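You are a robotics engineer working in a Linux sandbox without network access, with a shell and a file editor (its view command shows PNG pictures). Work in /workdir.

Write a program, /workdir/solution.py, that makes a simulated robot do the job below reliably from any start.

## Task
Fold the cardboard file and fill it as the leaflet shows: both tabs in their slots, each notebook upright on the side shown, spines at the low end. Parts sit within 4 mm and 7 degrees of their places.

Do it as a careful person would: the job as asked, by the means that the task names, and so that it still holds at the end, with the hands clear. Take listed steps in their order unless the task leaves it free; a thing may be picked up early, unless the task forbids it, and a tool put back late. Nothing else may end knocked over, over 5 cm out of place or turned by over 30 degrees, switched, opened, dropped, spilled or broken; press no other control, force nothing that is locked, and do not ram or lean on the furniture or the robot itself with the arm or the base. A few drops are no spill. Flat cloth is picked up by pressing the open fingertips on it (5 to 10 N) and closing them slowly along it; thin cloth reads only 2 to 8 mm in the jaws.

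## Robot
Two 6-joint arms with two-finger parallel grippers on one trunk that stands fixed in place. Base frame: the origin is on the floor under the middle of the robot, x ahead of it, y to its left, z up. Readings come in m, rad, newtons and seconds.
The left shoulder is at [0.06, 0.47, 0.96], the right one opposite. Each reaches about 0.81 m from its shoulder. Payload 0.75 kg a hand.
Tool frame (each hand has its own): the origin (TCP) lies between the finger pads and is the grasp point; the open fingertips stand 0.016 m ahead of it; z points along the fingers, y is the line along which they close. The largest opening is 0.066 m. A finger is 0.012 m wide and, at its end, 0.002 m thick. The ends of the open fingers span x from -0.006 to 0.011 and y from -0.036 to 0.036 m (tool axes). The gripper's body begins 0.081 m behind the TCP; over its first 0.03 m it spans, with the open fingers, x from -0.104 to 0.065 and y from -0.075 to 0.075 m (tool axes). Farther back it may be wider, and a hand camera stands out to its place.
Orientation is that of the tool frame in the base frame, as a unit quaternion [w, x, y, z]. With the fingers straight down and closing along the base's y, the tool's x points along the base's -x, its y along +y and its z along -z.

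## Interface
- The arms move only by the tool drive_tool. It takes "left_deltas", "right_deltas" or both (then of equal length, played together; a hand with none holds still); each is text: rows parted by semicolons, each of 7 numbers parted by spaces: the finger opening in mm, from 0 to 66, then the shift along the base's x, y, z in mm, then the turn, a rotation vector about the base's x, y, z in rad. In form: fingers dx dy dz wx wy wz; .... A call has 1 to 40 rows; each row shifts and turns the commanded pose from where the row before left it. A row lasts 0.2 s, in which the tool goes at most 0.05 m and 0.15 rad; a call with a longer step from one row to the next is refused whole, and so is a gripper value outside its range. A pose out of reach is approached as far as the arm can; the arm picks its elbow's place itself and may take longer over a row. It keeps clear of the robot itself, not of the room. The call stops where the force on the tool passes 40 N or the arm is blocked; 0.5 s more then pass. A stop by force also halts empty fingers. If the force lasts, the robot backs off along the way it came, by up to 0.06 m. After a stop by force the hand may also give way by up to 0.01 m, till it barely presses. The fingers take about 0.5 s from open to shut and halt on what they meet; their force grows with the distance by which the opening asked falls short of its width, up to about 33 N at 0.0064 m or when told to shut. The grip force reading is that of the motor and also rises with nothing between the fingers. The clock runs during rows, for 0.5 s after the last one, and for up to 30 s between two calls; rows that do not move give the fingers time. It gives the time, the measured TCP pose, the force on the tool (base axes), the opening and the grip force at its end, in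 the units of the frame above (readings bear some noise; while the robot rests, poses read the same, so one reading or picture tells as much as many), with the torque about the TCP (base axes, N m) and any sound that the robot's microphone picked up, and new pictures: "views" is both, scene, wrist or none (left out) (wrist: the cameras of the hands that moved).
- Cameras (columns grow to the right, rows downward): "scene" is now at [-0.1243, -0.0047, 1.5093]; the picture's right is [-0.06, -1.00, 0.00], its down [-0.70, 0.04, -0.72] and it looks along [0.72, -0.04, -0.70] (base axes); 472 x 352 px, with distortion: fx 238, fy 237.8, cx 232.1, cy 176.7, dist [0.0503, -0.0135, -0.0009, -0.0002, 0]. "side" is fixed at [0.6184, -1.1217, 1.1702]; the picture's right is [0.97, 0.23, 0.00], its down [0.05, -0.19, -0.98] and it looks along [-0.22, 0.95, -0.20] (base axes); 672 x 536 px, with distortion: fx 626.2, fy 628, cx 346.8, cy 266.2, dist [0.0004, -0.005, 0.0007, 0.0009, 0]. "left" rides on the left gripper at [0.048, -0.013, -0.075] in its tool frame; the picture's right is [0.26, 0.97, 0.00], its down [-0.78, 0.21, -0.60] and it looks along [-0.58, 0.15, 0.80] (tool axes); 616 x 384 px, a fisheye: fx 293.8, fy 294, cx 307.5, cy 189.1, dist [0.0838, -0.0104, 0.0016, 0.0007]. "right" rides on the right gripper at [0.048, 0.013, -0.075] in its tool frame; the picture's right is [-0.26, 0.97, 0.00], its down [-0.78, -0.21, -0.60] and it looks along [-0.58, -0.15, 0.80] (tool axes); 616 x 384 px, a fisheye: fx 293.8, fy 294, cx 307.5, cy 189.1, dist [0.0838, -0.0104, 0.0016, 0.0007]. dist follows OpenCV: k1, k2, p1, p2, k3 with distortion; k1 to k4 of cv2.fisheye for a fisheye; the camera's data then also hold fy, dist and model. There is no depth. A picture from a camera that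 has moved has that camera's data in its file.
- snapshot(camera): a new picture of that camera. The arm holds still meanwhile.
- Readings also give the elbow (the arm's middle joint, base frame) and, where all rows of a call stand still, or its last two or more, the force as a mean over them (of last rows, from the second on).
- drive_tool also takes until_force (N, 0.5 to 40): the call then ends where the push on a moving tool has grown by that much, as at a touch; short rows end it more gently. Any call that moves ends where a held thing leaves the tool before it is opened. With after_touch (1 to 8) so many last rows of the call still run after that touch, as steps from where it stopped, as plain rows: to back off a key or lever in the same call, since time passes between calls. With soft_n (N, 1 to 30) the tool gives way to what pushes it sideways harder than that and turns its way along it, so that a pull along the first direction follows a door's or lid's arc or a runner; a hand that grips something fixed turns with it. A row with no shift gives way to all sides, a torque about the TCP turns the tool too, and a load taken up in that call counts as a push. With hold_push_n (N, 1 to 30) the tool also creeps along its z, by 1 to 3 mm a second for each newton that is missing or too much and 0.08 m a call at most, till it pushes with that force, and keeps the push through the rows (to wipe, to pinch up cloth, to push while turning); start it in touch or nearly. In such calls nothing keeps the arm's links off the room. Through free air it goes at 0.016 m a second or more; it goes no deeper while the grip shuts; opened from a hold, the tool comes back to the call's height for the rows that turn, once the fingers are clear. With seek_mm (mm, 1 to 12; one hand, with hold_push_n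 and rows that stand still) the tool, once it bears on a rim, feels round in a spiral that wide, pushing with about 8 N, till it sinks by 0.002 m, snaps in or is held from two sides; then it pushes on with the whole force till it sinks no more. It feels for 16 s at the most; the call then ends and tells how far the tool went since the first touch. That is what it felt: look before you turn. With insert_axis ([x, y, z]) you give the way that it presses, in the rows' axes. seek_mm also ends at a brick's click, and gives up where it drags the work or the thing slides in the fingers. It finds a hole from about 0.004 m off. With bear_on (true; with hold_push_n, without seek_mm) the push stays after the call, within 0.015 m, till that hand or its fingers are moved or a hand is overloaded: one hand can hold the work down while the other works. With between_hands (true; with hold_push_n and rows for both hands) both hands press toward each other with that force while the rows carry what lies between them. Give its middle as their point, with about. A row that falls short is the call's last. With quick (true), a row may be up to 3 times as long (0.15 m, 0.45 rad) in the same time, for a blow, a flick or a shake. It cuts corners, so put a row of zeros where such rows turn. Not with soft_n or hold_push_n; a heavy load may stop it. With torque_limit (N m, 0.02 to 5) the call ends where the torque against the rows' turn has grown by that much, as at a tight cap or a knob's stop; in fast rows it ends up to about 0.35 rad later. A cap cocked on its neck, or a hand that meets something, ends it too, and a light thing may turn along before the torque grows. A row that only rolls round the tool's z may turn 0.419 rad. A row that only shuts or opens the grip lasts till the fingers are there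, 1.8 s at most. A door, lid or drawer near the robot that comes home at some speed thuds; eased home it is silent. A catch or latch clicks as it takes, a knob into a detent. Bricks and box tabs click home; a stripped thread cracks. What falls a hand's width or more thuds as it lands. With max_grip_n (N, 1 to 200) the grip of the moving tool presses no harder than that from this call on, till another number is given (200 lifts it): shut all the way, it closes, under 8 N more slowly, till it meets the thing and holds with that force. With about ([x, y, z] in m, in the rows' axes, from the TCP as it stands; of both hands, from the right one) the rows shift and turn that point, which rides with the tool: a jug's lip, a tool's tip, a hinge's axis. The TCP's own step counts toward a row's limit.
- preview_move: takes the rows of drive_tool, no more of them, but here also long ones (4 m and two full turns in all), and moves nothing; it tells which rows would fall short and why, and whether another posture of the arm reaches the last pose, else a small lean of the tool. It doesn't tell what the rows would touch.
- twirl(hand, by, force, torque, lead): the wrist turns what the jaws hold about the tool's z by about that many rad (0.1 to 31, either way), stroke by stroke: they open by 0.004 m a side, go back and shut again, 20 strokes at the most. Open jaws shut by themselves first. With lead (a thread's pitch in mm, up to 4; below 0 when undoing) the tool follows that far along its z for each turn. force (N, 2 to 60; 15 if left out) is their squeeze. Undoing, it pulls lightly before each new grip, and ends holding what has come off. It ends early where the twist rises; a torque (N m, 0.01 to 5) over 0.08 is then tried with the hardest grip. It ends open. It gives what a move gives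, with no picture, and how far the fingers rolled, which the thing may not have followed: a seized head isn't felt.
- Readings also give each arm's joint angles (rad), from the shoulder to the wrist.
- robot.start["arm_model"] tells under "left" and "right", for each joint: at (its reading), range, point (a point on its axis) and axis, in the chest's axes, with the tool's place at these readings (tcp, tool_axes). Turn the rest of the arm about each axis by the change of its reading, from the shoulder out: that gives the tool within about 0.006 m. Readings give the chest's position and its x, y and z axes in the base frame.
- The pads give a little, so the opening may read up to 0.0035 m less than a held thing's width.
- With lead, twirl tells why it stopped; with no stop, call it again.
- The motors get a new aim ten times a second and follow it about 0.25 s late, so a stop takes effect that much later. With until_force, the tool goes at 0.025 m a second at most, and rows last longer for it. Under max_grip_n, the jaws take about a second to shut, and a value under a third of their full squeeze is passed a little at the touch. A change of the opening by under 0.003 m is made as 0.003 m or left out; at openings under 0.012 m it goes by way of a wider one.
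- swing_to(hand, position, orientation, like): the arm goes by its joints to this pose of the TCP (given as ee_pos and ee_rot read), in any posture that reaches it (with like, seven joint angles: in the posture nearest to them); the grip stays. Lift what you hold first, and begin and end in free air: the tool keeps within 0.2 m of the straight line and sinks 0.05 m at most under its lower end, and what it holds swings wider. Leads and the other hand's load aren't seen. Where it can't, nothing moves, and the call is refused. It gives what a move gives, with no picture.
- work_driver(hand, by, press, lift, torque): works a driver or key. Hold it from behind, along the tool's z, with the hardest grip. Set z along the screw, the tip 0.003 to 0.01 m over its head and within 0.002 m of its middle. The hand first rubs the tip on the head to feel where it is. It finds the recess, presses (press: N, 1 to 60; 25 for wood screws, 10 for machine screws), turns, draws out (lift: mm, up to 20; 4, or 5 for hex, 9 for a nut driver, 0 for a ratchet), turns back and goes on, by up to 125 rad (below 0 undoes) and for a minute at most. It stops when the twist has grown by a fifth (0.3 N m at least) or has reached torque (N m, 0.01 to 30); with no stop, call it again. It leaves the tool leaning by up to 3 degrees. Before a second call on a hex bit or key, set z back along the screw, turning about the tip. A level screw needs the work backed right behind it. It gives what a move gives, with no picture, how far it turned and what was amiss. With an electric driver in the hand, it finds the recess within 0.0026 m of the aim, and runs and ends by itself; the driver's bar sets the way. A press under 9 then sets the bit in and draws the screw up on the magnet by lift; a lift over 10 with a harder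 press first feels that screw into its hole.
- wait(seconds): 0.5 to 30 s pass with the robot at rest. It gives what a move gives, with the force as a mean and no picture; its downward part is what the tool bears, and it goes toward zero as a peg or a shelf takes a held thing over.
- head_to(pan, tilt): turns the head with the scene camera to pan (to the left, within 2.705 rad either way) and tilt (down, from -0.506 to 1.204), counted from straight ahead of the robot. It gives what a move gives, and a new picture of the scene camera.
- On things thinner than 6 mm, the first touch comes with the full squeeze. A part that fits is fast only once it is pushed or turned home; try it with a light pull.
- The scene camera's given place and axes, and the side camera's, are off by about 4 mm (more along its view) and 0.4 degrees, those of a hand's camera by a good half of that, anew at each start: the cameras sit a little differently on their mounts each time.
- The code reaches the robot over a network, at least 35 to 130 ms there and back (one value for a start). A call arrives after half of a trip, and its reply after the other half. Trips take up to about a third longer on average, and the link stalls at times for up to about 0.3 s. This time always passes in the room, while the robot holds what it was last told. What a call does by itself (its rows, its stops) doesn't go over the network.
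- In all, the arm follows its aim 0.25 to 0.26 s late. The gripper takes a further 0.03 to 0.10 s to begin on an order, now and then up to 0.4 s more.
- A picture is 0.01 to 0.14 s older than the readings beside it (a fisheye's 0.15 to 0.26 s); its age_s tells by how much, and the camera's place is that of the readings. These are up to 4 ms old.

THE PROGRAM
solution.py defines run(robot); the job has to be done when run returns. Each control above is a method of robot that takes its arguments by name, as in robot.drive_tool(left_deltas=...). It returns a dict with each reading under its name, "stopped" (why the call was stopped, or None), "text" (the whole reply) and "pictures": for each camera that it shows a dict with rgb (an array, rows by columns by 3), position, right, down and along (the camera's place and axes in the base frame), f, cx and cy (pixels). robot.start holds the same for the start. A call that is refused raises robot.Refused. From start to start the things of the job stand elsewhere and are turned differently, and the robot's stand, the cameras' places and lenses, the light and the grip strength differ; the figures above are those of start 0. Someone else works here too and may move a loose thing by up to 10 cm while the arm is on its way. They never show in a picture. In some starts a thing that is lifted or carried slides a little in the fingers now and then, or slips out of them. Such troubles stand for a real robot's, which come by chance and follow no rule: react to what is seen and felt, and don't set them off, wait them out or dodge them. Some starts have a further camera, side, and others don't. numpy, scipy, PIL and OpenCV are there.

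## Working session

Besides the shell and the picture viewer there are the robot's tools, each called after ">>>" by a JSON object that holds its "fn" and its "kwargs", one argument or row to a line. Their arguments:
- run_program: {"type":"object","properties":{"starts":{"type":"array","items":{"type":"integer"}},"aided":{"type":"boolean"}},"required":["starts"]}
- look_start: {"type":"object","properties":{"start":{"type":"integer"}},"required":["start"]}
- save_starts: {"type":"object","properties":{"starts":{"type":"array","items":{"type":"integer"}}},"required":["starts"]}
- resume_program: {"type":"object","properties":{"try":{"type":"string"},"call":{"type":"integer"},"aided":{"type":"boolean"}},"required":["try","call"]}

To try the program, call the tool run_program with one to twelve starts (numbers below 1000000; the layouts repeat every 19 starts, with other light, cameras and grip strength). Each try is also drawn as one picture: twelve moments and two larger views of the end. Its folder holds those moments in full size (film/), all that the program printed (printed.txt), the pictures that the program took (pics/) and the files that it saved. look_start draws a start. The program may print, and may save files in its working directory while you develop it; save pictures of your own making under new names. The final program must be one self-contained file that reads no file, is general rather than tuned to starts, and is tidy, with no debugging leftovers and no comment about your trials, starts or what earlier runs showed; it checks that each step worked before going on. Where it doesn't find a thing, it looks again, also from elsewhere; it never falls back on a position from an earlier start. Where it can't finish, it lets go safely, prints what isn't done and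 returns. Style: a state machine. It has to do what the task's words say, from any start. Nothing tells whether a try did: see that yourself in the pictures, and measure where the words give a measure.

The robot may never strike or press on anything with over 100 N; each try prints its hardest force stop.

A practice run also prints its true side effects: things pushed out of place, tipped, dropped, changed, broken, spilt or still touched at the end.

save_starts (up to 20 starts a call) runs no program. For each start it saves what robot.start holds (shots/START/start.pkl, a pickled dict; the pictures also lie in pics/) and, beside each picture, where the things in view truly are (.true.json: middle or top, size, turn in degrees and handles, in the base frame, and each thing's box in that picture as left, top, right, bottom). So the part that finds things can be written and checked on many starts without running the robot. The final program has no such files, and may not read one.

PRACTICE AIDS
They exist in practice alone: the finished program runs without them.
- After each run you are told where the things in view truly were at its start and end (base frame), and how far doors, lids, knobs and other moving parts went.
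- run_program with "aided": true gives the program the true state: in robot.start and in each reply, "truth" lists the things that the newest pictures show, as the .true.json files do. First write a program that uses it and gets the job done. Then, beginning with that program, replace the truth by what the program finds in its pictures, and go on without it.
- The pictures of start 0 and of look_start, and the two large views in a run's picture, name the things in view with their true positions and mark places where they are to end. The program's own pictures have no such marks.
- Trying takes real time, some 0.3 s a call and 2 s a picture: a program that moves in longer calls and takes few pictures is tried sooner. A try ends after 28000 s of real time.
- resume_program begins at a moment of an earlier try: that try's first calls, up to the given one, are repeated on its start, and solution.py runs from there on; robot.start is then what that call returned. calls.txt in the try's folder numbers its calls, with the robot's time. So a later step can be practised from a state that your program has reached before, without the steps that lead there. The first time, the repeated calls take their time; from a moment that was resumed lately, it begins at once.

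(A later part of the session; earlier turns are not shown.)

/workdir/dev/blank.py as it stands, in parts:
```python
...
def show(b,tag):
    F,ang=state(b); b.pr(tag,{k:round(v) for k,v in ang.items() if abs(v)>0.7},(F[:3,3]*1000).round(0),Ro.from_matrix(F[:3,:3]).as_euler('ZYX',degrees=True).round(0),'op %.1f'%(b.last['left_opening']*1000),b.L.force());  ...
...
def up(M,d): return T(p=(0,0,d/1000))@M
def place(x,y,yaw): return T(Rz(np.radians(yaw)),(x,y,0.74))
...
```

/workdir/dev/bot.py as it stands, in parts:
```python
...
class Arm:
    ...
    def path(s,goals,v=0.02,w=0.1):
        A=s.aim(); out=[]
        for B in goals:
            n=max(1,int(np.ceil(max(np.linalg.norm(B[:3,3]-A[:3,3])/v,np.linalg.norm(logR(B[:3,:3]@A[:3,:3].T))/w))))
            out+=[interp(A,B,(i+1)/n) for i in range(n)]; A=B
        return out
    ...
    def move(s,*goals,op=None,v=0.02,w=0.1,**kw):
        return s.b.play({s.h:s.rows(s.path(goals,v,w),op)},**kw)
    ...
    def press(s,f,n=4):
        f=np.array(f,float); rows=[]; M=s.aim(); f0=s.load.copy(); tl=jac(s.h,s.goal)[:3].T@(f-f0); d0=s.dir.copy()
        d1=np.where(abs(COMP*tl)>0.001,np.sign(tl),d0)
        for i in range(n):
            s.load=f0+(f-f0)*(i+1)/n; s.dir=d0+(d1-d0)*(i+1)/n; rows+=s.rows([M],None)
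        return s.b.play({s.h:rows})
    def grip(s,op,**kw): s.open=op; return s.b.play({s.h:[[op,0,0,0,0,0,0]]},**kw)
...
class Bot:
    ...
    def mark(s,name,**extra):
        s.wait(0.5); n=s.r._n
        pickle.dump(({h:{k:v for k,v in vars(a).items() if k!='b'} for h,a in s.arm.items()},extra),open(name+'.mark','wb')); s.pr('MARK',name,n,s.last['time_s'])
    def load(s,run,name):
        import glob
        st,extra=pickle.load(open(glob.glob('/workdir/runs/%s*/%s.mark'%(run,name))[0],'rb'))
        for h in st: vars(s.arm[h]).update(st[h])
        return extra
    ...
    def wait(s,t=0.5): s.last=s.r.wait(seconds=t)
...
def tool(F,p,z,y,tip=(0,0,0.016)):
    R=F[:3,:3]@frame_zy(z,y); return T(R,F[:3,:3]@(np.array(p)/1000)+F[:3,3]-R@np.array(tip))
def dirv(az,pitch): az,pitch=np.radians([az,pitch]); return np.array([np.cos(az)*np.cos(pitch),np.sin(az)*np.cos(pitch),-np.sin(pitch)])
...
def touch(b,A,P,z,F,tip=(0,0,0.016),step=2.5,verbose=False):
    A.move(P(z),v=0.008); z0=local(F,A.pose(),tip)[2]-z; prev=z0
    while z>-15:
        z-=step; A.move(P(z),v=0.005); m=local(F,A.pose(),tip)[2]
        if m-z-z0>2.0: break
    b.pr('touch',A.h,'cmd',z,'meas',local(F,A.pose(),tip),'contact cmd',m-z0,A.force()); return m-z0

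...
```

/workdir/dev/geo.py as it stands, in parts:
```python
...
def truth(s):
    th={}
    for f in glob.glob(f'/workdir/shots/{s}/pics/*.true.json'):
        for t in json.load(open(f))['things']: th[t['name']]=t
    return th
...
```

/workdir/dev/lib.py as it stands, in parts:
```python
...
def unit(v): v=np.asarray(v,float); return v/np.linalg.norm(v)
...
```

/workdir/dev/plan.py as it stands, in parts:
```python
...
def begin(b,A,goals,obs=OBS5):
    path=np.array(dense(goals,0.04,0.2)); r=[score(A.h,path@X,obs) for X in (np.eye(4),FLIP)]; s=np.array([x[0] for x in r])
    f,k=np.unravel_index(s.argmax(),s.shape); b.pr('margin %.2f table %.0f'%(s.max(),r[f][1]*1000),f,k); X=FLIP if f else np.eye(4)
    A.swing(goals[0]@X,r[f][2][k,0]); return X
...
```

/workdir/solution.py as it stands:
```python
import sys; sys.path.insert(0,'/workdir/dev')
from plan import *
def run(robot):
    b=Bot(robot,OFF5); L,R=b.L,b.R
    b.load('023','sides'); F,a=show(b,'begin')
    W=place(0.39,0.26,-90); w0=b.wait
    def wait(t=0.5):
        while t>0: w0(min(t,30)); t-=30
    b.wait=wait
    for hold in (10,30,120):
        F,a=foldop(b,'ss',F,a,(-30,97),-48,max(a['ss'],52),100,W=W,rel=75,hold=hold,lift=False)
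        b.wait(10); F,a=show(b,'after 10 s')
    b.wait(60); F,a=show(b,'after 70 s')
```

```bash
cd /workdir; for r in 009 010 014 015 016; do echo "#### $r"; head -1 runs/$r*/calls.txt; cat runs/$r*/solution.py | tail -n +4 | cut -c1-260; cut -c1-170 runs/$r*/out.txt | head -30; done
```

```text
#### 009
1 1.0 s swing_to
    b=Bot(robot,OFF5); L,R=b.L,b.R
    F=T(Rz(np.radians(-96)),[0.419,0.108,0.740])
    R.swing(T(DOWN,[0.33,-0.25,1.08]))
    P=lambda z:tool(F,(-200,0,z),dirv(0,85),(0,1,0))
    L.swing(P(60))
    R.grip(0)
    R.move(T(R.aim()[:3,:3],[0.33,-0.1,1.05]))
    H=lambda z:tool(F,(40,0,z),dirv(165,60),(0,-1,0))
    R.move(H(60)); R.move(H(15)); R.move(H(4),v=0.005); R.press((0,0,-15))
    b.angles('held'); F=trueF(b); b.mark('held',F=F)
    z=touch(b,L,P,12,F); L.move(P(z-0.5)); b.snap('left')
    L.grip(0,max_grip_n=15); b.pr('grip',b.last['left_opening'],b.last['left_grasp_force']); b.angles('pinched'); b.snap('left')
    arc=lambda a: tool(F,pt(hinge((-97.4,0,1.5),(0,1,0),a),(-200,0,z)),dirv(0,85+a*0.2),(0,1,0))
    for a in (2,4,6,9,12,20,30,45):
        L.move(arc(a-1),arc(a),v=0.005); b.pr(a,local(F,L.pose()),L.force(),b.last['left_opening']); b.angles()
        if a in (4,9): b.snap('left')
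    b.snap('left')
    L.grip(66); b.angles('released'); b.snap('left'); b.wait(5); b.angles('5s')
    L.move(T(p=[0,0,0.08])@L.aim()); b.angles('away')
held {} ([0.419, 0.108, 0.741], -96.0, 0)
MARK held 11 15.7
touch left cmd -0.5 meas [-200.76   -0.91    2.34] contact cmd 2.8634234952303785 [-2.7  2.9 11.8]
grip 0.052 13.2
pinched {} ([0.418, 0.107, 0.741], -95.0, 0)
2 [-201.51   -1.93    4.36] [-0.2  0.6 -1.2] 0.052
 {'low': 1} ([0.418, 0.107, 0.741], -95.0, 0)
4 [-201.1    -1.27    7.13] [-3.9  2.6 -4.6] 0.052
 {'low': 2} ([0.418, 0.107, 0.741], -95.0, 0)
6 [-200.95   -0.27   11.37] [-0.9  0.4 -4.5] 0.052
 {'low': 5} ([0.418, 0.107, 0.741], -96.0, 0)
9 [-200.42   -0.2    16.57] [-1.7  2.4 -4.2] 0.052
 {'lwt': 1, 'low': 7} ([0.418, 0.107, 0.741], -96.0, 0)
12 [-199.42   -0.22   22.12] [-0.3  2.9 -3.9] 0.052
 {'liw': 2, 'lwt': 3, 'low': 8} ([0.418, 0.107, 0.741], -96.0, 0)
20 [-195.98   -0.11   35.31] [-2.1  3.2 -4.1] 0.052
 {'liw': 4, 'lwt': 6, 'low': 14} ([0.418, 0.106, 0.741], -96.0, 0)
30 [-187.96   -0.23   52.21] [ 0.4  1.4 -3.7] 0.052
 {'liw': 7, 'lwt': 9, 'low': 22} ([0.418, 0.106, 0.741], -96.0, 0)
  TEXT ['stopped in row 7 (left hand): the held thing left the tool; the commanded pose is now the measured one']
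45 [-168.25    1.27   76.16] [-1.9  1.4 -0.1] 0.0241
 {'liw': -1, 'lwt': -1, 'low': 6} ([0.418, 0.106, 0.741], -96.0, 0)
released {'liw': -1, 'lwt': -1, 'low': 6} ([0.418, 0.107, 0.741], -96.0, 0)
5s {'liw': -1, 'lwt': -1, 'low': 6} ([0.418, 0.107, 0.741], -96.0, 0)
away {'liw': -1, 'lwt': -1, 'low': 6} ([0.418, 0.107, 0.741], -96.0, 0)
#### 010
1 1.0 s swing_to
    b=Bot(robot,OFF5); L,R=b.L,b.R
    F=b.load('009','held')['F']; b.angles(); F=trueF(b)
    up=np.array([0,0,1.])
    P=lambda x,y,z,az=0,p=48:tool(F,(x,y,z),dirv(az,p),up)
    L.swing(P(-240,-30,70)); L.grip(0)
    # friction lift of the first side at its low ear
    z=touch(b,L,lambda z:P(-240,0,z),12,F)
    L.move(P(-240,0,z+1),P(-205,0,z+1),v=0.005); b.angles('under')
    L.move(P(-195,0,30),P(-150,0,45),v=0.005); b.angles('a')
    for x,zz in [(-120,45),(-100,45),(-85,42),(-70,36),(-60,25)]:
        L.move(P(x,0,zz),v=0.005); b.angles('push'); 
        L.move(P(-150,0,30),v=0.01); b.angles('   back')
    b.wait(20); b.angles('20s'); b.snap('left')
    L.move(P(-170,-60,40))
    z=touch(b,L,lambda z:P(-135,-60,z),12,F)
    for x in (-128,-124,-121,-118):
        L.move(P(x,-60,z+1),v=0.003); b.pr(x,local(F,L.pose()),L.force())
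    b.angles('edge'); b.snap('left')
    for zz in (3,6,10,15,22):
        L.move(P(-118+zz*0.15,-60,z+zz),v=0.003); b.pr(zz,local(F,L.pose()),L.force()); b.angles('lift')
    b.snap('left')
 {'liw': -1, 'lwt': -1, 'low': 6} ([0.418, 0.107, 0.741], -96.0, 0)
touch left cmd -0.5 meas [-239.53    1.71    2.92] contact cmd 3.100700104104023 [-10.4   2.6  11.6]
under {'liw': -1, 'lwt': -1, 'low': 7} ([0.418, 0.096, 0.742], -95.0, 0)
a {'liw': 19, 'lwt': 13, 'low': 20} ([0.417, 0.074, 0.741], -95.0, 0)
push {'liw': 24, 'lwt': 17, 'low': 31} ([0.417, 0.074, 0.741], -95.0, 0)
   back {'liw': 16, 'lwt': 10, 'low': 21} ([0.417, 0.074, 0.741], -95.0, 0)
push {'lwt': 10, 'liw': 13, 'low': 49} ([0.418, 0.074, 0.741], -95.0, 0)
   back {'liw': 12, 'lwt': 7, 'low': 25} ([0.418, 0.074, 0.741], -95.0, 0)
push {'lwt': 8, 'low': 62, 'liw': 10} ([0.418, 0.074, 0.741], -95.0, 0)
   back {'liw': 11, 'lwt': 6, 'low': 28} ([0.418, 0.074, 0.741], -95.0, 0)
push {'lwt': 6, 'low': 74, 'liw': 10} ([0.418, 0.074, 0.742], -95.0, 0)
   back {'liw': 10, 'lwt': 6, 'low': 33} ([0.418, 0.074, 0.741], -95.0, 0)
push {'low': 92, 'lwt': 6, 'liw': 10} ([0.418, 0.074, 0.741], -95.0, 0)
   back {'liw': 10, 'lwt': 6, 'low': 43} ([0.417, 0.074, 0.741], -95.0, 0)
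20s {'liw': 10, 'lwt': 6, 'low': 42} ([0.417, 0.074, 0.741], -95.0, 0)
touch left cmd -0.5 meas [-135.15  -59.58    3.27] contact cmd 3.2353317200863145 [-10.9   7.2  16.8]
-128 [-129.21  -59.49    3.4 ] [-0.2  1.3 -3.6]
-124 [-125.01  -59.59    4.02] [-3.8  2.3 -1.1]
-121 [-121.77  -58.77    4.29] [-3.9  1.7  0.8]
-118 [-118.65  -59.34    4.33] [-2.9  2.3  2.4]
edge {'lwt': 6, 'low': 42, 'liw': 10} ([0.417, 0.074, 0.741], -95.0, 0)
3 [-118.72  -60.75    4.03] [ 3.2  0.2 -3.4]
lift {'lwt': 6, 'low': 42, 'liw': 10} ([0.417, 0.074, 0.741], -95.0, 0)
6 [-117.35  -62.52    7.24] [ 4.7 -1.5 -6.1]
lift {'lwt': 6, 'low': 42, 'liw': 10} ([0.417, 0.074, 0.741], -95.0, 0)
10 [-117.08  -63.47   11.33] [ 5.1 -0.9 -6.2]
lift {'lwt': 6, 'low': 42, 'liw': 10} ([0.417, 0.074, 0.741], -95.0, 0)
15 [-116.72  -63.38   15.87] [ 4.7 -1.2 -5. ]
lift {'lwt': 6, 'liw': 10, 'low': 42} ([0.417, 0.074, 0.741], -95.0, 0)
22 [-115.62  -63.05   22.93] [ 4.8 -1.1 -4.7]
#### 014
1 0.1 s snapshot
    b=Bot(robot,OFF5); L,R=b.L,b.R
    b.angles(); F=trueF(b)
    P=lambda x,y,z:tool(F,(x,y,z),dirv(180,85),(0,1,0))
    o=options('left',[P(-185,0,60),P(-185,0,0)]); b.pr(o)
    if o[0][1]: P0=P; P=lambda *a:P0(*a)@FLIP
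    L.swing(P(-185,0,60),o[0][2]); L.move(P(-185,0,10),op=66)
    z=touch(b,L,lambda z:P(-185,0,z),8,F); L.move(P(-185,0,z-1.5)); L.grip(0,max_grip_n=25); b.pr(b.last['left_opening'],b.last['left_grasp_force'])
    b.angles('pinched'); b.mark('pinched',F=F,z=z,G=P(-185,0,z)); G=P(-185,0,z)
    for dz in (10,25,50,80,0):
        L.move(T(p=(0,0,dz/1000))@G,v=0.008); b.angles('lift %d'%dz); b.pr(b.last['left_opening'],L.force())
    for s in (1,-1):
        for a in (15,30,40):
            L.move(*[F@hinge((0,-31.5*s,0),(s,0,0),x)@inv(F)@G for x in (a-10,a)],w=0.05); b.angles('roll %d'%(a*s)); b.pr(b.last['left_opening'],L.err())
        L.move(*[F@hinge((0,-31.5*s,0),(s,0,0),x)@inv(F)@G for x in (20,0)],w=0.07); b.angles('back')
    L.grip(66); L.move(P(-185,0,60)); b.angles('free')
 {} ([0.419, 0.108, 0.741], -96.0, 0)
[(0.62, 0, array([ 0.48,  0.47,  1.77, -0.1 ,  0.94, -1.13])), (0.62, 1, array([ 0.48,  0.47,  1.77, -0.1 ,  0.94,  2.01])), (0.01, 0, array([ 0.48,  0.47,  1.77,  3.04, 
touch left cmd 0.5 meas [-187.06    0.29    2.24] contact cmd 2.52225382549285 [ 0.5 -0.1 10.7]
0.0534 22.9
pinched {} ([0.419, 0.108, 0.742], -96.0, 0)
MARK pinched 12 9.9
lift 10 {'liw': -1, 'ss': 1, 'tow': 1} ([0.416, 0.108, 0.745], -96.0, 2)
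0.0534 [ 5.3 -2.5 -4.5]
lift 25 {'liw': -2, 'lwt': -2, 'ss': 1, 'twt': 1, 'tow': 3} ([0.418, 0.107, 0.752], -96.0, 4)
0.0534 [-0.8  1.1 -4.9]
lift 50 {'liw': -4, 'lwt': -4, 'ss': 1, 'tiw': 2, 'twt': 2, 'tow': 4} ([0.418, 0.108, 0.767], -96.0, 8)
0.0534 [-0.4  0.8 -4.9]
lift 80 {'liw': -6, 'lwt': -5, 'low': -1, 'ss': 1, 'tiw': 2, 'twt': 2, 'tow': 4} ([0.419, 0.109, 0.789], -96.0, 12)
0.0534 [-1.7  0.4 -5.2]
lift 0 {'ss': 1, 'tiw': 1, 'twt': 1} ([0.419, 0.108, 0.742], -95.0, 0)
0.0534 [ 1.9 -0.7  3.1]
roll 15 {'liw': 4, 'lwt': 3, 'low': -5, 'fs': 2, 'ss': 1, 'tiw': 1, 'twt': 1, 'tow': -1} ([0.411, 0.108, 0.77], -97.0, 16)
0.0534 [ 0.42  0.66 -0.37 -0.2  -0.13  0.24]
roll 30 {'liw': 7, 'lwt': 5, 'low': -9, 'fs': 4, 'ss': 1, 'tiw': 1, 'twt': 1, 'tow': -1} ([0.39, 0.114, 0.798], -101.0, 31)
0.0534 [ 0.51  0.27  1.85 -0.07 -0.08  0.71]
roll 40 {'liw': 9, 'lwt': 6, 'low': -9, 'fs': 4, 'ss': 1, 'tiw': 1, 'twt': 1, 'tow': -1} ([0.372, 0.124, 0.816], -105.0, 41)
0.0534 [ 2.37 -0.56  3.21 -0.76 -0.3   0.87]
back {'liw': -2, 'lwt': -2, 'fs': 1, 'ss': 1, 'tiw': 1} ([0.42, 0.106, 0.745], -95.0, 1)
roll -15 {'liw': 4, 'lwt': 3, 'low': -4, 'fs': 1, 'ss': 2, 'tiw': 1, 'tow': -1} ([0.428, 0.105, 0.773], -94.0, 17)
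0.0534 [-0.22 -1.21  2.29 -0.15 -0.33 -0.11]
roll -30 {'liw': 7, 'lwt': 5, 'low': -9, 'fs': 1, 'ss': 4, 'tiw': 1, 'tow': -1} ([0.451, 0.109, 0.804], -89.0, 34)
0.0534 [ 0.43 -1.23  3.05 -0.26  0.02 -0.45]
roll -40 {'liw': 7, 'lwt': 5, 'low': -9, 'fs': 1, 'ss': 4, 'tiw': 1, 'tow': -1} ([0.474, 0.113, 0.822], -83.0, 45)
0.0537 [ 0.44 -1.39  4.46 -0.61 -0.22 -0.44]
back {'liw': -1, 'lwt': -1, 'fs': 1, 'ss': 1, 'tiw': 1} ([0.417, 0.106, 0.743], -96.0, 1)
#### 015
1 0.1 s snapshot
    b=Bot(robot,OFF5); L,R=b.L,b.R
    e=b.load('014','pinched'); F=e['F']; G0=inv(F)@e['G']
    W=T(Rz(np.radians(-90)),(0.37,0.27,0.74))
    L.move(T(p=(0,0,0.005))@F@G0,T(p=(0,0,0.005))@W@G0,v=0.015); show(b,'dragged')
    for dz,a in ((60,0),(60,-20),(60,-35),(30,-35),(2,0)):
        L.move(T(p=(0,0,dz/1000))@W@hinge((-185,0,0),(0,1,0),a)@G0,v=0.01,w=0.06); show(b,'lift %d %d'%(dz,a))
    for a in (5,10,15,18):
        L.move(W@frame('liw',dict(low=a,lwt=a,liw=a))@G0,v=0.01,w=0.06); show(b,'curl %d'%a)
    L.move(W@frame('liw',dict(low=8,lwt=8,liw=8))@G0,v=0.01,w=0.06); L.grip(66); L.move(T(p=(0,0,0.06))@L.aim()); show(b,'free'); b.mark('curled')
dragged {'liw': -1, 'low': 1} [367. 267. 741.] [-90.   1.  -0.] op 53.4 [ 6.4 -0.5 -3.4]
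lift 60 0 {'liw': -5, 'lwt': -4, 'tow': 3, 'tiw': 2, 'twt': 2} [369. 268. 773.] [-90.   9.  -0.] op 53.4 [-0.9 -1.  -4.5]
lift 60 -20 {'liw': -9, 'lwt': -8, 'low': -3, 'tow': 3, 'tiw': 2, 'twt': 2} [370. 271. 780.] [-90.  10.  -0.] op 53.4 [-5.7 -1.7  0.1]
lift 60 -35 {'liw': -8, 'lwt': -8, 'low': -3, 'tow': 3, 'tiw': 2, 'twt': 2} [370. 272. 780.] [-90.  10.   0.] op 53.7 [-4.1 -1.2  0.6]
lift 30 -35 {'liw': -6, 'lwt': -6, 'low': -2, 'tow': 4, 'tiw': 1, 'twt': 2} [370. 271. 758.] [-89.   7.  -0.] op 53.7 [1.7 0.5 1.7]
lift 2 0 {'liw': 3, 'lwt': 1, 'tiw': 1} [370. 267. 740.] [-90.   0.   0.] op 53.4 [-6.2  0.7  2.1]
curl 5 {'liw': 6, 'lwt': 6, 'low': 3, 'tiw': 1} [369. 266. 740.] [-90.  -0.  -0.] op 53.4 [-4.5  2.   2.5]
curl 10 {'liw': 8, 'lwt': 8, 'low': 7, 'tiw': 1} [369. 265. 741.] [-90.   1.  -0.] op 53.4 [-4.8  2.7  1.7]
curl 15 {'liw': 8, 'lwt': 8, 'low': 8, 'tow': 2} [370. 262. 745.] [-90.   2.  -0.] op 53.4 [-4.6  2.9  3.1]
curl 18 {'liw': 5, 'lwt': 6, 'low': 12, 'tow': 2} [368. 258. 745.] [-90.   3.  -0.] op 53.4 [-3.5  2.9  2.7]
free {} [366. 264. 740.] [-90.   0.   0.] op 65.6 [-1.5 -0.2 -5. ]
MARK curled 26 34.6
#### 016
1 1.0 s swing_to
    b=Bot(robot,OFF5); L,R=b.L,b.R
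    b.load('009','held'); R.press((0,0,0)); R.move(up(R.aim(),200)); R.swing(T(DOWN,(0.3,-0.55,1.1)))
    F,a=show(b,'begin'); W=T(Rz(np.radians(-90)),(0.37,0.24,0.74))
    g=G((-133,0,1.5),(1,0,0)); P=lambda F,h:F@frame('low',dict(low=h))@g
    roll=lambda s,x:W@hinge((0,-31.5*s,0),(s,0,0),x)
    X=start(b,L,[up(back(P(F,48),90),30),P(F,48),P(W,60),P(roll(1,45),60),P(W,60),P(roll(-1,45),60)]); g=g@X
    L.move(back(P(F,48),90),P(F,48),op=45); show(b,'around'); L.grip(0,max_grip_n=200); show(b,'grip')
    L.move(P(W,60)); show(b,'moved'); b.mark('wall',g=g,W=W)
    for s in (1,-1):
        for x in (20,45):
            L.move(*[P(roll(s,y),60) for y in (x-10,x)],w=0.06); show(b,'roll %d'%(s*x))
        L.move(P(roll(s,20),60),P(W,60),w=0.08); show(b,'back')
    L.move(P(W,48)); L.grip(45); L.move(back(P(W,48),90)); show(b,'free'); b.mark('free')
begin {'lwt': 6, 'liw': 10, 'low': 42} [417.  74. 740.] [-95.   0.   0.] op 0.0 [ 4.1 -1.2 -3.8]
opts [(0.27, 1), (0.25, 0)]
around {'lwt': 6, 'liw': 10, 'low': 43} [420.  74. 740.] [-96.   0.  -0.] op 44.5 [-6.   2.   2.8]
grip {'lwt': 3, 'liw': 7, 'low': 45} [421.  74. 740.] [-96.   0.  -0.] op 2.0 [-6.9  3.7  8.9]
moved {'lwt': 2, 'liw': 6, 'low': 59} [373. 240. 740.] [-91.   0.  -0.] op 2.0 [ 5.  -1.2 -0.2]
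MARK wall 13 143.4
roll 20 {'lwt': 2, 'liw': 6, 'low': 60, 'fs': 17, 'tow': -1} [372. 243. 752.] [-89.  -0.  18.] op 2.0 [ 6.2  1.2 -0.7]
roll 45 {'lwt': 2, 'liw': 6, 'low': 60, 'fs': 41, 'tow': -1} [360. 242. 764.] [-90.  -0.  42.] op 2.0 [ 4.4 -1.3  6.2]
back {'lwt': 2, 'liw': 6, 'low': 59, 'fs': 17} [373. 241. 740.] [-91.  -0.  -0.] op 2.0 [-6.3  0.6  7.9]
roll -20 {'lwt': 2, 'liw': 6, 'low': 59, 'fs': 17, 'ss': 19} [375. 240. 750.] [-91.  -0. -19.] op 2.0 [-7.2  0.2  7.7]
roll -45 {'lwt': 2, 'liw': 6, 'low': 58, 'fs': 17, 'ss': 44} [381. 240. 763.] [-91.  -0. -44.] op 2.0 [-7.6  3.1 11.2]
back {'lwt': 2, 'liw': 6, 'low': 59, 'ssle': 1, 'fs': 17, 'ss': 18} [376. 240. 740.] [-90.  -0.   0.] op 1.7 [6.4 1.  2.2]
free {'lwt': 3, 'liw': 7, 'low': 42, 'ssle': 1, 'fs': 17, 'ss': 18} [376. 240. 740.] [-90.   0.   0.] op 44.9 [-0.8 -1.1 -5.1]
MARK free 30 162.4
```

```bash
cd /workdir; cat dev/top.py; ls dev; python3 - <<'E'
import sys; sys.path.insert(0,'dev')
from geo import *
for s in range(19):
    th=truth(s); print(s,[(n[:9],np.round(t['centre'][:2],2).tolist(),t.get('yaw')) for n,t in th.items() if not n.startswith('cardboard file ') and 'notebook'!=n[-8:]])
E
```

```text
import sys; sys.path.insert(0,'/workdir/dev')
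from geo import *
from lib import *
ims=[]
for s in range(19):
    d=pickle.load(open(f'/workdir/shots/{s}/start.pkl','rb')); p=d['pictures']['scene']
    k=0.0042; xs=np.arange(1.0,0,-k); ys=np.arange(0.8,-0.55,-k); X,Y=np.meshgrid(xs,ys,indexing='ij')
    uv=project(p,np.stack([X,Y,X*0+0.74],-1)).astype(np.float32); im=cv2.remap(p['rgb'][...,::-1].copy(),uv[...,0],uv[...,1],cv2.INTER_LINEAR)
    px=lambda x,y:(int((0.8-y)/k),int((1.0-x)/k))
    for h in SH: cv2.circle(im,px(*SH[h][:2]),int(0.6/k),(0,255,0) if h=='left' else (0,0,255),1)
    cv2.putText(im,str(s),(3,14),0,0.55,(0,255,255),2); ims.append(im)
    th=truth(s); f=lambda n:(np.round(th[n]['centre'][:2],2).tolist(),round(th[n]['yaw'])) if n in th else None
    print(s,f('cardboard file'),f('file leaflet'),f('orange notebook'),f('green notebook'),'side' in d['pictures'])
ims.append(ims[0]*0)
cv2.imwrite('/workdir/dev/a.png',np.vstack([np.hstack(ims[i:i+5]) for i in range(0,20,5)]))
__pycache__
a.png
an1.py
an2.py
an3.py
an4.py
blank.py
bot.py
fit0.py
geo.py
lib.py
m_left0.png
m_left1.png
m_scene0.png
m_scene1.png
m_side0.png
m_side1.png
o
plan.py
show.py
t1.py
top.py
0 [('cardboard', [0.37, 0.17], -71.0), ('file leaf', [0.64, 0.36], -46.0)]
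1 [('cardboard', [0.35, 0.13], -70.0), ('file leaf', [0.63, 0.28], -44.0)]
2 [('cardboard', [0.44, 0.31], -102.0), ('blue plug', [0.48, -0.58], 0.0), ('green plu', [0.63, -0.58], 0.0)]
3 [('cardboard', [0.37, 0.34], -88.0), ('notebook ', [0.38, -0.14], -56.0), ('file leaf', [0.64, 0.28], -72.0)]
4 [('cardboard', [0.42, 0.3], -108.0), ('notebook ', [0.36, -0.14], -115.0)]
5 [('cardboard', [0.42, 0.11], -96.0), ('notebook ', [0.37, -0.33], -95.0)]
6 [('cardboard', [0.44, 0.36], -109.0), ('notebook ', [0.37, -0.12], -124.0)]
7 [('cardboard', [0.38, 0.31], -78.0), ('notebook ', [0.4, -0.13], -120.0), ('file leaf', [0.65, 0.25], -85.0)]
8 [('cardboard', [0.31, 0.16], -50.0), ('file leaf', [0.6, 0.36], -54.0)]
9 [('cardboard', [0.35, 0.27], -73.0), ('file leaf', [0.64, 0.4], -46.0)]
10 [('cardboard', [0.52, 0.28], -122.0), ('blue plug', [0.58, -0.58], 0.0), ('green plu', [0.68, -0.58], 0.0)]
11 [('cardboard', [0.37, 0.31], -109.0), ('blue plug', [0.43, -0.53], 0.0), ('green plu', [0.58, -0.54], 0.0), ('file leaf', [0.66, 0.27], -81.0)]
12 [('cardboard', [0.37, 0.28], -107.0), ('notebook ', [0.34, -0.17], -89.0)]
13 [('cardboard', [0.4, 0.19], -73.0), ('notebook ', [0.7, -0.16], -66.0)]
14 [('cardboard', [0.36, 0.25], -67.0), ('file leaf', [0.64, 0.37], -36.0)]
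15 [('cardboard', [0.36, 0.37], -85.0), ('blue plug', [0.43, -0.53], 0.0), ('green plu', [0.58, -0.54], 0.0), ('file leaf', [0.65, 0.28], -97.0)]
16 [('cardboard', [0.36, 0.27], -39.0), ('file leaf', [0.6, 0.39], -40.0)]
17 [('cardboard', [0.48, 0.32], -85.0), ('blue plug', [0.53, -0.53], 0.0), ('green plu', [0.63, -0.53], 0.0)]
18 [('cardboard', [0.41, 0.31], -118.0), ('notebook ', [0.37, -0.19], -79.0), ('file leaf', [0.68, 0.22], -83.0)]
```

```bash
cd /workdir; python3 dev/top.py >/dev/null
```

```text
(no output)
```

View /workdir/dev/a.png

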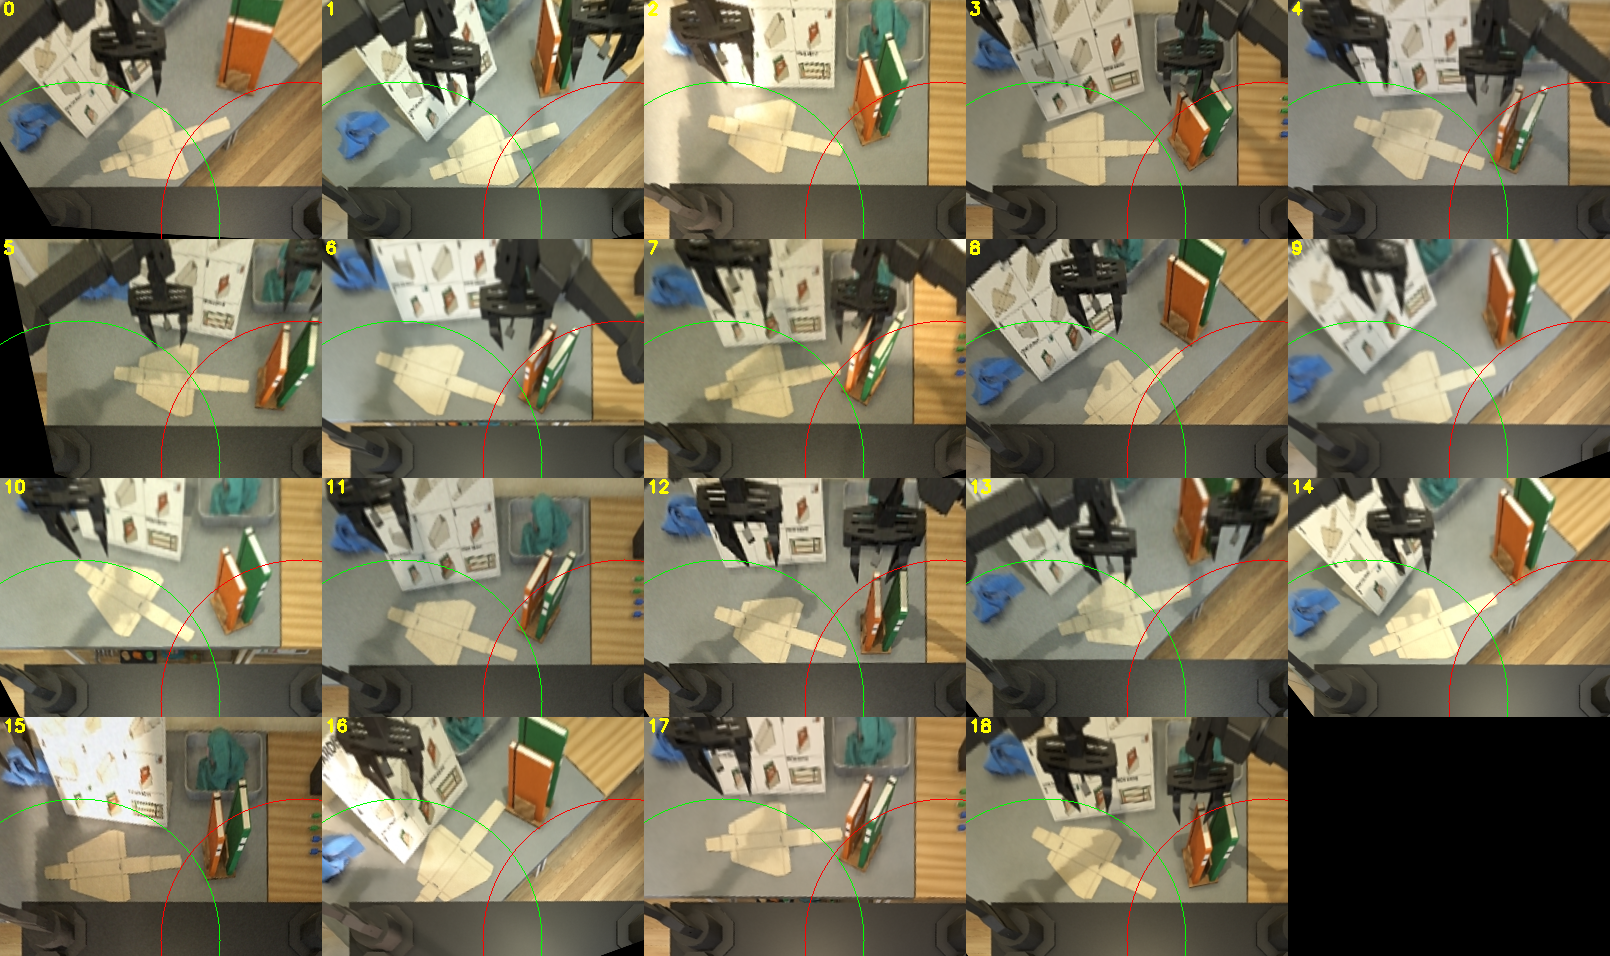

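```bash
cd /workdir; cat >> dev/plan.py <<'E'

def jaw(F,a,c):
    """tool with its fingertips at a and c (mm in F)"""
    a,c=np.array(a,float),np.array(c,float); y=unit(c-a); return tool(F,(a+c)/2,np.array([0,0,-1.])+y*y[2],y)
def hook(b,F,H,u,r,d,es,press=18,grip=12,gap=5,zb=0.3):
    """H hinge point (xy), u outward direction, r flap length, d finger A inside the hinge"""
    L=b.L; u=np.r_[unit(u),0]; H=np.r_[H,0.]; Z=np.array([0,0,1.])
    a=H-d*u+3*Z; c=lambda e,g=0:H+(r+g)*(np.cos(np.radians(e))*u+np.sin(np.radians(e))*Z)+zb*Z
    P0=jaw(F,a,c(0,gap)); X=begin(b,L,[up(P0,60),P0]+[jaw(F,a,c(e)) for e in es])
    L.move(up(P0,15)@X,op=d+r+gap); z=touch(b,L,lambda z:up(P0,z-1.5)@X,9,F); dz=z-1.5; b.pr('dz',dz)
    L.move(up(P0,dz)@X); L.press((0,0,-press)); L.grip(0,max_grip_n=grip); w=b.last['left_opening']*1000; show(b,'hooked')
    for e in es:
        L.move(up(jaw(F,a,c(e)),dz)@X,w=0.04); show(b,'e %d'%e); b.pr('   chord %.1f'%np.linalg.norm(c(e)-a),b.last['left_grasp_force'])
    b.wait(2); L.load[:]=0; L.move(up(L.aim(),3),op=min(66,b.last['left_opening']*1000+30)); L.move(up(L.aim(),70)); return show(b,'free')
E
cat > solution.py <<'E'
import sys; sys.path.insert(0,'/workdir/dev')
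from plan import *
def run(robot):
    b=Bot(robot,OFF5); L,R=b.L,b.R
    F,a=show(b,'begin')
    P=lambda F,z:tool(F,(-185,0,z),dirv(180,85),(0,1,0)); W=place(0.38,0.29,-90)
    X=begin(b,L,[P(F,60),P(F,0),P(W,0)]); L.move(P(F,10)@X,op=66); L.move(P(F,1)@X,v=0.004); L.grip(0,max_grip_n=25)
    L.move(P(F,6)@X,P(W,6)@X,P(W,2)@X,v=0.015); L.grip(66); L.move(P(W,60)@X); F,a=show(b,'dragged'); b.mark('flat')
    F,a=hook(b,F,(-94,58),(-1,0),27.4,30,(10,20,35,50,70,90))
    F,a=hook(b,F,(94,100),(1,0),27.5,30,(10,20,35,50,70,90))
    F,a=hook(b,F,(-103,-31.5),(0,-1),49.5,10,(5,10,20,30,40),press=22,grip=15)
E
```

```text
(no output)
```

>>> {"fn": "run_program", "kwargs": {
  "starts": [5],
  "aided": true
}}

```text
start 5: the program ran to its end; ended at 98 s after 88 calls; force stops 0; side effects: none; picture: runs/033_start5/film.png
truly, at the start (base frame, m): cardboard file middle [0.419, 0.108, 0.741], turned -96.0 degrees; orange notebook middle [0.377, -0.295, 0.842], turned -5.0 degrees; green notebook middle [0.371, -0.367, 0.855], turned -5.0 degrees; cardboard file first side middle [0.337, 0.104, 0.741], turned to -0.0 degrees (shut 90.0, open 0.0); cardboard file first side tall ear middle [0.319, 0.01, 0.741], turned to 0.0 degrees (shut 90.0, open 0.0); cardboard file tall outer wall middle [0.403, -0.049, 0.741], turned to 0.0 degrees (shut 90.0, open 0.0); notebook rack middle [0.374, -0.331, 0.775], turned -95.0 degrees; cardboard file second side middle [0.499, 0.088, 0.741], turned to -0.0 degrees (shut 90.0, open 0.0); cardboard file first side low ear middle [0.372, 0.22, 0.741], turned to 0.0 degrees (shut 90.0, open 0.0); cardboard file second side tall ear middle [0.498, -0.008, 0.741], turned to 0.0 degrees (shut 90.0, open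 0.0); cardboard file tall wall top middle [0.397, -0.113, 0.741], turned to -0.0 degrees (shut 90.0, open 0.0); cardboard file low outer wall middle [0.432, 0.234, 0.741], turned to 0.0 degrees (shut 90.0, open 0.0); cardboard file tall inner wall middle [0.391, -0.175, 0.741], turned to -0.0 degrees (shut 90.0, open 0.0); cardboard file second side low ear middle [0.488, 0.209, 0.741], turned to 0.0 degrees (shut 90.0, open 0.0); cardboard file low wall top middle [0.435, 0.266, 0.741], turned to -0.0 degrees (shut 90.0, open 0.0); cardboard file low inner wall middle [0.438, 0.297, 0.741], turned to -0.0 degrees (shut 90.0, open 0.0)
truly, at the end (base frame, m): cardboard file middle [0.384, 0.261, 0.742], turned -86.0 degrees; orange notebook middle [0.377, -0.295, 0.842], turned -5.0 degrees; green notebook middle [0.371, -0.367, 0.855], turned -5.0 degrees; cardboard file first side low ear middle [0.319, 0.364, 0.742], turned to 0.2 degrees (shut 90.0, open 0.0); cardboard file low outer wall middle [0.376, 0.387, 0.741], turned to -0.0 degrees (shut 90.0, open 0.0); cardboard file low wall top middle [0.373, 0.419, 0.742], turned to 0.0 degrees (shut 90.0, open 0.0); cardboard file second side low ear middle [0.435, 0.369, 0.749], turned to 32.9 degrees (shut 90.0, open 0.0); cardboard file low inner wall middle [0.371, 0.451, 0.742], turned to 0.1 degrees (shut 90.0, open 0.0); cardboard file first side middle [0.303, 0.244, 0.742], turned to 0.0 degrees (shut 90.0, open 0.0); cardboard file second side middle [0.466, 0.254, 0.742], turned to 0.0 degrees (shut 90.0, open 0.0); cardboard file first side tall ear middle [0.301, 0.147, 0.742], turned to 0.0 degrees (shut 90.0, open 0.0); cardboard file second side tall ear middle [0.481, 0.159, 0.742], turned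 to 0.2 degrees (shut 90.0, open 0.0); notebook rack middle [0.374, -0.331, 0.775], turned -95.0 degrees; cardboard file tall outer wall middle [0.394, 0.103, 0.742], turned to 0.0 degrees (shut 90.0, open 0.0); cardboard file tall wall top middle [0.399, 0.039, 0.742], turned to 0.0 degrees (shut 90.0, open 0.0); cardboard file tall inner wall middle [0.403, -0.023, 0.742], turned to -0.0 degrees (shut 90.0, open 0.0)
truly, parts that move: cardboard file first side turns from 90 (shut) to 0 (open) degrees: -0 at the start, -0 to 9 on the way, 0 at the end; cardboard file first side tall ear turns from 90 (shut) to 0 (open) degrees: 0 at the start, 0 to 0 on the way, 0 at the end; cardboard file tall outer wall turns from 90 (shut) to 0 (open) degrees: 0 at the start, -0.1 to 0 on the way, 0 at the end; cardboard file second side turns from 90 (shut) to 0 (open) degrees: -0 at the start, -0 to 0.2 on the way, 0 at the end; cardboard file first side low ear turns from 90 (shut) to 0 (open) degrees: 0 at the start, 0 to 3.4 on the way, 0.2 at the end; cardboard file second side tall ear turns from 90 (shut) to 0 (open) degrees: 0 at the start, 0 to 11.1 on the way, 0.2 at the end; cardboard file tall wall top turns from 90 (shut) to 0 (open) degrees: -0 at the start, -0 to -0 on the way, 0 at the end; cardboard file low outer wall turns from 90 (shut) to 0 (open) degrees: 0 at the start, 0 to 0.2 on the way, -0 at the end
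```

```bash
cd /workdir; dev/o
```

```text
/workdir/runs/033_start5
begin {} [419. 108. 739.] [-96.   0.   0.] op 66.0 [-1.  -0.2 -0.2]
margin 0.54 table 75 0 0
dragged {} [381. 287. 740.] [-89.   0.  -0.] op 65.6 [-1.6  0.6 -3.9]
MARK flat 11 12.7
margin 0.48 table 40 0 0
touch left cmd 1.5 meas [-93.77  57.29   3.18] contact cmd 3.7241138414254604 [-0.8  0.7  9.6]
dz 2.2241138414254604
hooked {} [381. 288. 740.] [-89.   0.  -0.] op 57.1 [ 1.  -0.4 22.5]
e 10 {'ssle': 10} [381. 288. 740.] [-89.   0.  -0.] op 56.8 [-10.3   3.3  22.3]
   chord 57.0 10.1
e 20 {'ssle': 20} [381. 288. 740.] [-89.   0.  -0.] op 55.8 [-11.1   2.7  21.5]
   chord 56.1 9.6
e 35 {'ssle': 35} [381. 288. 740.] [-89.  -0.  -0.] op 54.1 [-10.2   2.7  21.4]
   chord 54.0 9.1
e 50 {'ssle': 49} [381. 288. 740.] [-89.  -0.  -0.] op 48.6 [-9.5  6.  22.5]
   chord 51.0 8.9
e 70 {'ssle': 60} [382. 288. 740.] [-89.  -0.  -0.] op 39.1 [-9.1  8.7 21.4]
   chord 45.6 7.7
e 90 {'ssle': 71} [382. 287. 740.] [-90.  -0.  -0.] op 34.3 [-10.9  10.   23.1]
   chord 38.9 9.4
free {'ssle': 33} [381. 257. 740.] [-92.   0.  -0.] op 54.1 [-0.5  1.4 -4.3]
margin 0.35 table 40 1 0
touch left cmd -1.0 meas [96.   98.94  4.06] contact cmd 3.23116209688145 [-9.4  6.  11.4]
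dz 1.7311620968814498
hooked {'ssle': 33} [382. 256. 740.] [-92.  -0.  -0.] op 59.2 [ 1.8 -1.4 24.7]
e 10 {'sste': 11, 'ssle': 33} [382. 256. 740.] [-92.  -0.  -0.] op 58.8 [ 5.8 -6.8  6.1]
   chord 57.1 9.9
e 20 {'ssle': 33} [383. 255. 740.] [-92.  -0.  -0.] op 46.2 [ 4.8 -3.1  5.7]
   chord 56.2 0.3
e 35 {'ssle': 33} [384. 251. 740.] [-92.  -0.   0.] op 19.7 [ 2.5 -1.5 -1. ]
   chord 54.1 0.0
e 50 {'ssle': 33} [384. 250. 740.] [-93.   0.  -0.] op 0.0 [ 6.3 -3.5 -1.2]
   chord 51.1 14.4
e 70 {'ssle': 33} [383. 252. 740.] [-92.   0.  -0.] op 0.0 [ 5.5 -3.1 -3.8]
   chord 45.7 14.2
e 90 {'ssle': 33} [383. 252. 740.] [-92.  -0.  -0.] op 0.0 [ 3.4 -4.   8. ]
   chord 38.9 15.2
free {'ssle': 33} [383. 260. 740.] [-92.   0.  -0.] op 29.9 [-1.6 -0.7 -4.4]
margin 0.42 table 58 0 0
touch left cmd -1.0 meas [-103.91  -55.3     2.29] contact cmd 2.2241405329239368 [-3.5  2.9 19.9]
dz 0.7241405329239368
hooked {'ssle': 33} [382. 260. 740.] [-91.  -0.   0.] op 59.2 [-2.   1.3 27. ]
e 5 {'fs': 5, 'fsle': 1, 'ssle': 33} [383. 260. 740.] [-91.  -0.  -0.] op 58.8 [-12.6   5.1  26.1]
   chord 59.3 13.5
e 10 {'fs': 9, 'fsle': 3, 'ssle': 33} [384. 260. 740.] [-90.  -0.   0.] op 58.1 [-12.4   3.6  25.4]
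   chord 59.0 16.1
e 20 {'ssle': 33} [385. 261. 740.] [-87.  -0.  -0.] op 31.6 [ 2.1 -0.2 11.7]
   chord 58.3 0.8
e 30 {'ssle': 33} [378. 262. 740.] [-86.  -0.   0.] op 1.4 [-5.7  2.3  2. ]
   chord 57.3 0.1
e 40 {'ssle': 33} [378. 262. 740.] [-86.  -0.   0.] op 0.0 [-6.5  1.3  2.4]
   chord 56.1 25.9
free {'ssle': 33} [384. 261. 740.] [-86.  -0.   0.] op 29.9 [-1.5  0.1 -4.6]
```

```bash
cd /workdir; grep wait runs/033*/calls.txt | head -2; python3 - <<'E'
import re
s=open('dev/plan.py').read()
s=s.replace("""b.pr('   chord %.1f'%np.linalg.norm(c(e)-a),b.last['left_grasp_force'])""","""b.pr('   chord %.1f'%np.linalg.norm(c(e)-a),b.last['left_grasp_force'],L.err())
        if b.last['left_grasp_force']<3: break""")
open('dev/plan.py','w').write(s)
E
cat > solution.py <<'E'
import sys; sys.path.insert(0,'/workdir/dev')
from plan import *
def run(robot):
    b=Bot(robot,OFF5); L,R=b.L,b.R
    b.load('033','flat'); F,a=show(b,'begin')
    F,a=hook(b,F,(94,100),(1,0),27.5,30,(7,14,20,30,45,60),press=28,grip=22)
    F,a=hook(b,F,(-103,-31.5),(0,-1),49.5,10,(5,10,15,20,30,40,50),press=28,grip=25)
E
```

```text
10 12.7 s wait
33 39.4 s wait
```

>>> {"fn": "resume_program", "kwargs": {
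  "try": "033_start5",
  "call": 11,
  "aided": true
}}

```text
start 5: the program ran to its end; ended at 60 s after 40 calls; force stops 1, the hardest at 40 N; side effects: none; picture: runs/034_start5/film.png
truly, at the start (base frame, m): cardboard file middle [0.419, 0.108, 0.741], turned -96.0 degrees; orange notebook middle [0.377, -0.295, 0.842], turned -5.0 degrees; green notebook middle [0.371, -0.367, 0.855], turned -5.0 degrees; cardboard file first side middle [0.337, 0.104, 0.741], turned to -0.0 degrees (shut 90.0, open 0.0); cardboard file first side tall ear middle [0.319, 0.01, 0.741], turned to 0.0 degrees (shut 90.0, open 0.0); cardboard file tall outer wall middle [0.403, -0.049, 0.741], turned to 0.0 degrees (shut 90.0, open 0.0); notebook rack middle [0.374, -0.331, 0.775], turned -95.0 degrees; cardboard file second side middle [0.499, 0.088, 0.741], turned to -0.0 degrees (shut 90.0, open 0.0); cardboard file first side low ear middle [0.372, 0.22, 0.741], turned to 0.0 degrees (shut 90.0, open 0.0); cardboard file second side tall ear middle [0.498, -0.008, 0.741], turned to 0.0 degrees (shut 90.0, open 0.0); cardboard file tall wall top middle [0.397, -0.113, 0.741], turned to -0.0 degrees (shut 90.0, open 0.0); cardboard file low outer wall middle [0.432, 0.234, 0.741], turned to 0.0 degrees (shut 90.0, open 0.0); cardboard file tall inner wall middle [0.391, -0.175, 0.741], turned to -0.0 degrees (shut 90.0, open 0.0); cardboard file second side low ear middle [0.488, 0.209, 0.741], turned to 0.0 degrees (shut 90.0, open 0.0); cardboard file low wall top middle [0.435, 0.266, 0.741], turned to -0.0 degrees (shut 90.0, open 0.0); cardboard file low inner wall middle [0.438, 0.297, 0.741], turned to -0.0 degrees (shut 90.0, open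 0.0)
truly, at the end (base frame, m): cardboard file middle [0.394, 0.295, 0.741], turned -82.0 degrees; orange notebook middle [0.377, -0.295, 0.842], turned -5.0 degrees; green notebook middle [0.371, -0.367, 0.855], turned -5.0 degrees; cardboard file first side low ear middle [0.321, 0.393, 0.742], turned to 0.0 degrees (shut 90.0, open 0.0); cardboard file low outer wall middle [0.376, 0.421, 0.741], turned to -0.0 degrees (shut 90.0, open 0.0); cardboard file low wall top middle [0.372, 0.453, 0.742], turned to 0.1 degrees (shut 90.0, open 0.0); cardboard file low inner wall middle [0.367, 0.484, 0.742], turned to 0.1 degrees (shut 90.0, open 0.0); cardboard file second side low ear middle [0.437, 0.41, 0.742], turned to 0.1 degrees (shut 90.0, open 0.0); cardboard file first side middle [0.315, 0.272, 0.742], turned to 0.0 degrees (shut 90.0, open 0.0); cardboard file second side middle [0.477, 0.296, 0.742], turned to 0.0 degrees (shut 90.0, open 0.0); cardboard file first side tall ear middle [0.321, 0.176, 0.742], turned to 0.1 degrees (shut 90.0, open 0.0); cardboard file second side tall ear middle [0.499, 0.202, 0.742], turned to 0.5 degrees (shut 90.0, open 0.0); notebook rack middle [0.374, -0.331, 0.775], turned -95.0 degrees; cardboard file tall outer wall middle [0.417, 0.139, 0.741], turned to -0.0 degrees (shut 90.0, open 0.0); cardboard file tall wall top middle [0.426, 0.076, 0.742], turned to 0.0 degrees (shut 90.0, open 0.0); cardboard file tall inner wall middle [0.435, 0.014, 0.742], turned to 0.0 degrees (shut 90.0, open 0.0)
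truly, parts that move: cardboard file first side turns from 90 (shut) to 0 (open) degrees: -0 at the start, -0 to 11.6 on the way, 0 at the end; cardboard file first side tall ear turns from 90 (shut) to 0 (open) degrees: 0 at the start, 0 to 0.1 on the way, 0.1 at the end; cardboard file tall outer wall turns from 90 (shut) to 0 (open) degrees: 0 at the start, -0.1 to 0 on the way, -0 at the end; cardboard file second side turns from 90 (shut) to 0 (open) degrees: -0 at the start, -0 to 0.2 on the way, 0 at the end; cardboard file first side low ear turns from 90 (shut) to 0 (open) degrees: 0 at the start, 0 to 8.6 on the way, 0 at the end; cardboard file second side tall ear turns from 90 (shut) to 0 (open) degrees: 0 at the start, 0 to 0.5 on the way, 0.5 at the end; cardboard file tall wall top turns from 90 (shut) to 0 (open) degrees: -0 at the start, -0 to -0 on the way, 0 at the end; cardboard file low outer wall turns from 90 (shut) to 0 (open) degrees: 0 at the start, 0 to 0.2 on the way, -0 at the end
```

```bash
cd /workdir; dev/o
```

```text
/workdir/runs/034_start5
begin {} [381. 287. 740.] [-89.   0.  -0.] op 65.6 [-6.   1.4  0.8]
margin 0.40 table 63 1 0
touch left cmd 1.5 meas [ 94.99 100.55   4.25] contact cmd 4.224005413905127 [-2.   1.2  7.2]
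dz 2.724005413905127
hooked {} [381. 286. 740.] [-89.  -0.  -0.] op 58.5 [ 2.5 -0.8 32.4]
e 7 {} [379. 292. 740.] [-88.  -0.   0.] op 28.2 [ 2.4 -1.3  8.7]
   chord 57.3 0.4 [-2.23  0.35 -0.52 -0.08  0.32 -0.03]
free {} [377. 294. 740.] [-87.  -0.   0.] op 29.9 [-1.2  0.4 -3.8]
margin 0.37 table 44 0 0
touch left cmd -1.0 meas [-104.68  -54.16    2.17] contact cmd 1.8450755869363746 [-1.3  1.4 24.5]
dz 0.34507558693637463
hooked {} [378. 295. 740.] [-86.  -0.  -0.] op 57.8 [-2.4  3.4 31.5]
e 5 {'fsle': 1, 'fs': 5} [379. 295. 740.] [-85.  -0.   0.] op 57.5 [-15.3   4.5  33.7]
   chord 59.3 18.4 [-3.73  1.78  0.28  0.14  0.76 -0.14]
e 10 {'fsle': 5, 'fs': 8} [382. 295. 740.] [-84.  -0.   0.] op 56.1 [-11.1   5.1  29.3]
   chord 59.0 21.5 [-2.62  1.74  0.15  0.05  0.27 -0.74]
e 15 {'fsle': 9, 'fs': 12} [384. 295. 740.] [-84.  -0.   0.] op 55.4 [-11.6   6.3  28.9]
   chord 58.7 19.8 [-2.63  1.53  0.2  -0.    0.32 -0.72]
  TEXT ['stopped in row 2 (left hand): the force on the tool passed its limit at 40 N (the readings are from after the stop); the commanded pose is now the measured one']
e 20 {} [388. 296. 740.] [-81.  -0.   0.] op 53.0 [ 1.4 -0.3  7.4]
   chord 58.3 0.0 [0. 0. 0. 0. 0. 0.]
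free {} [394. 295. 740.] [-82.  -0.   0.] op 66.0 [-1.6 -0.5 -4.4]
```

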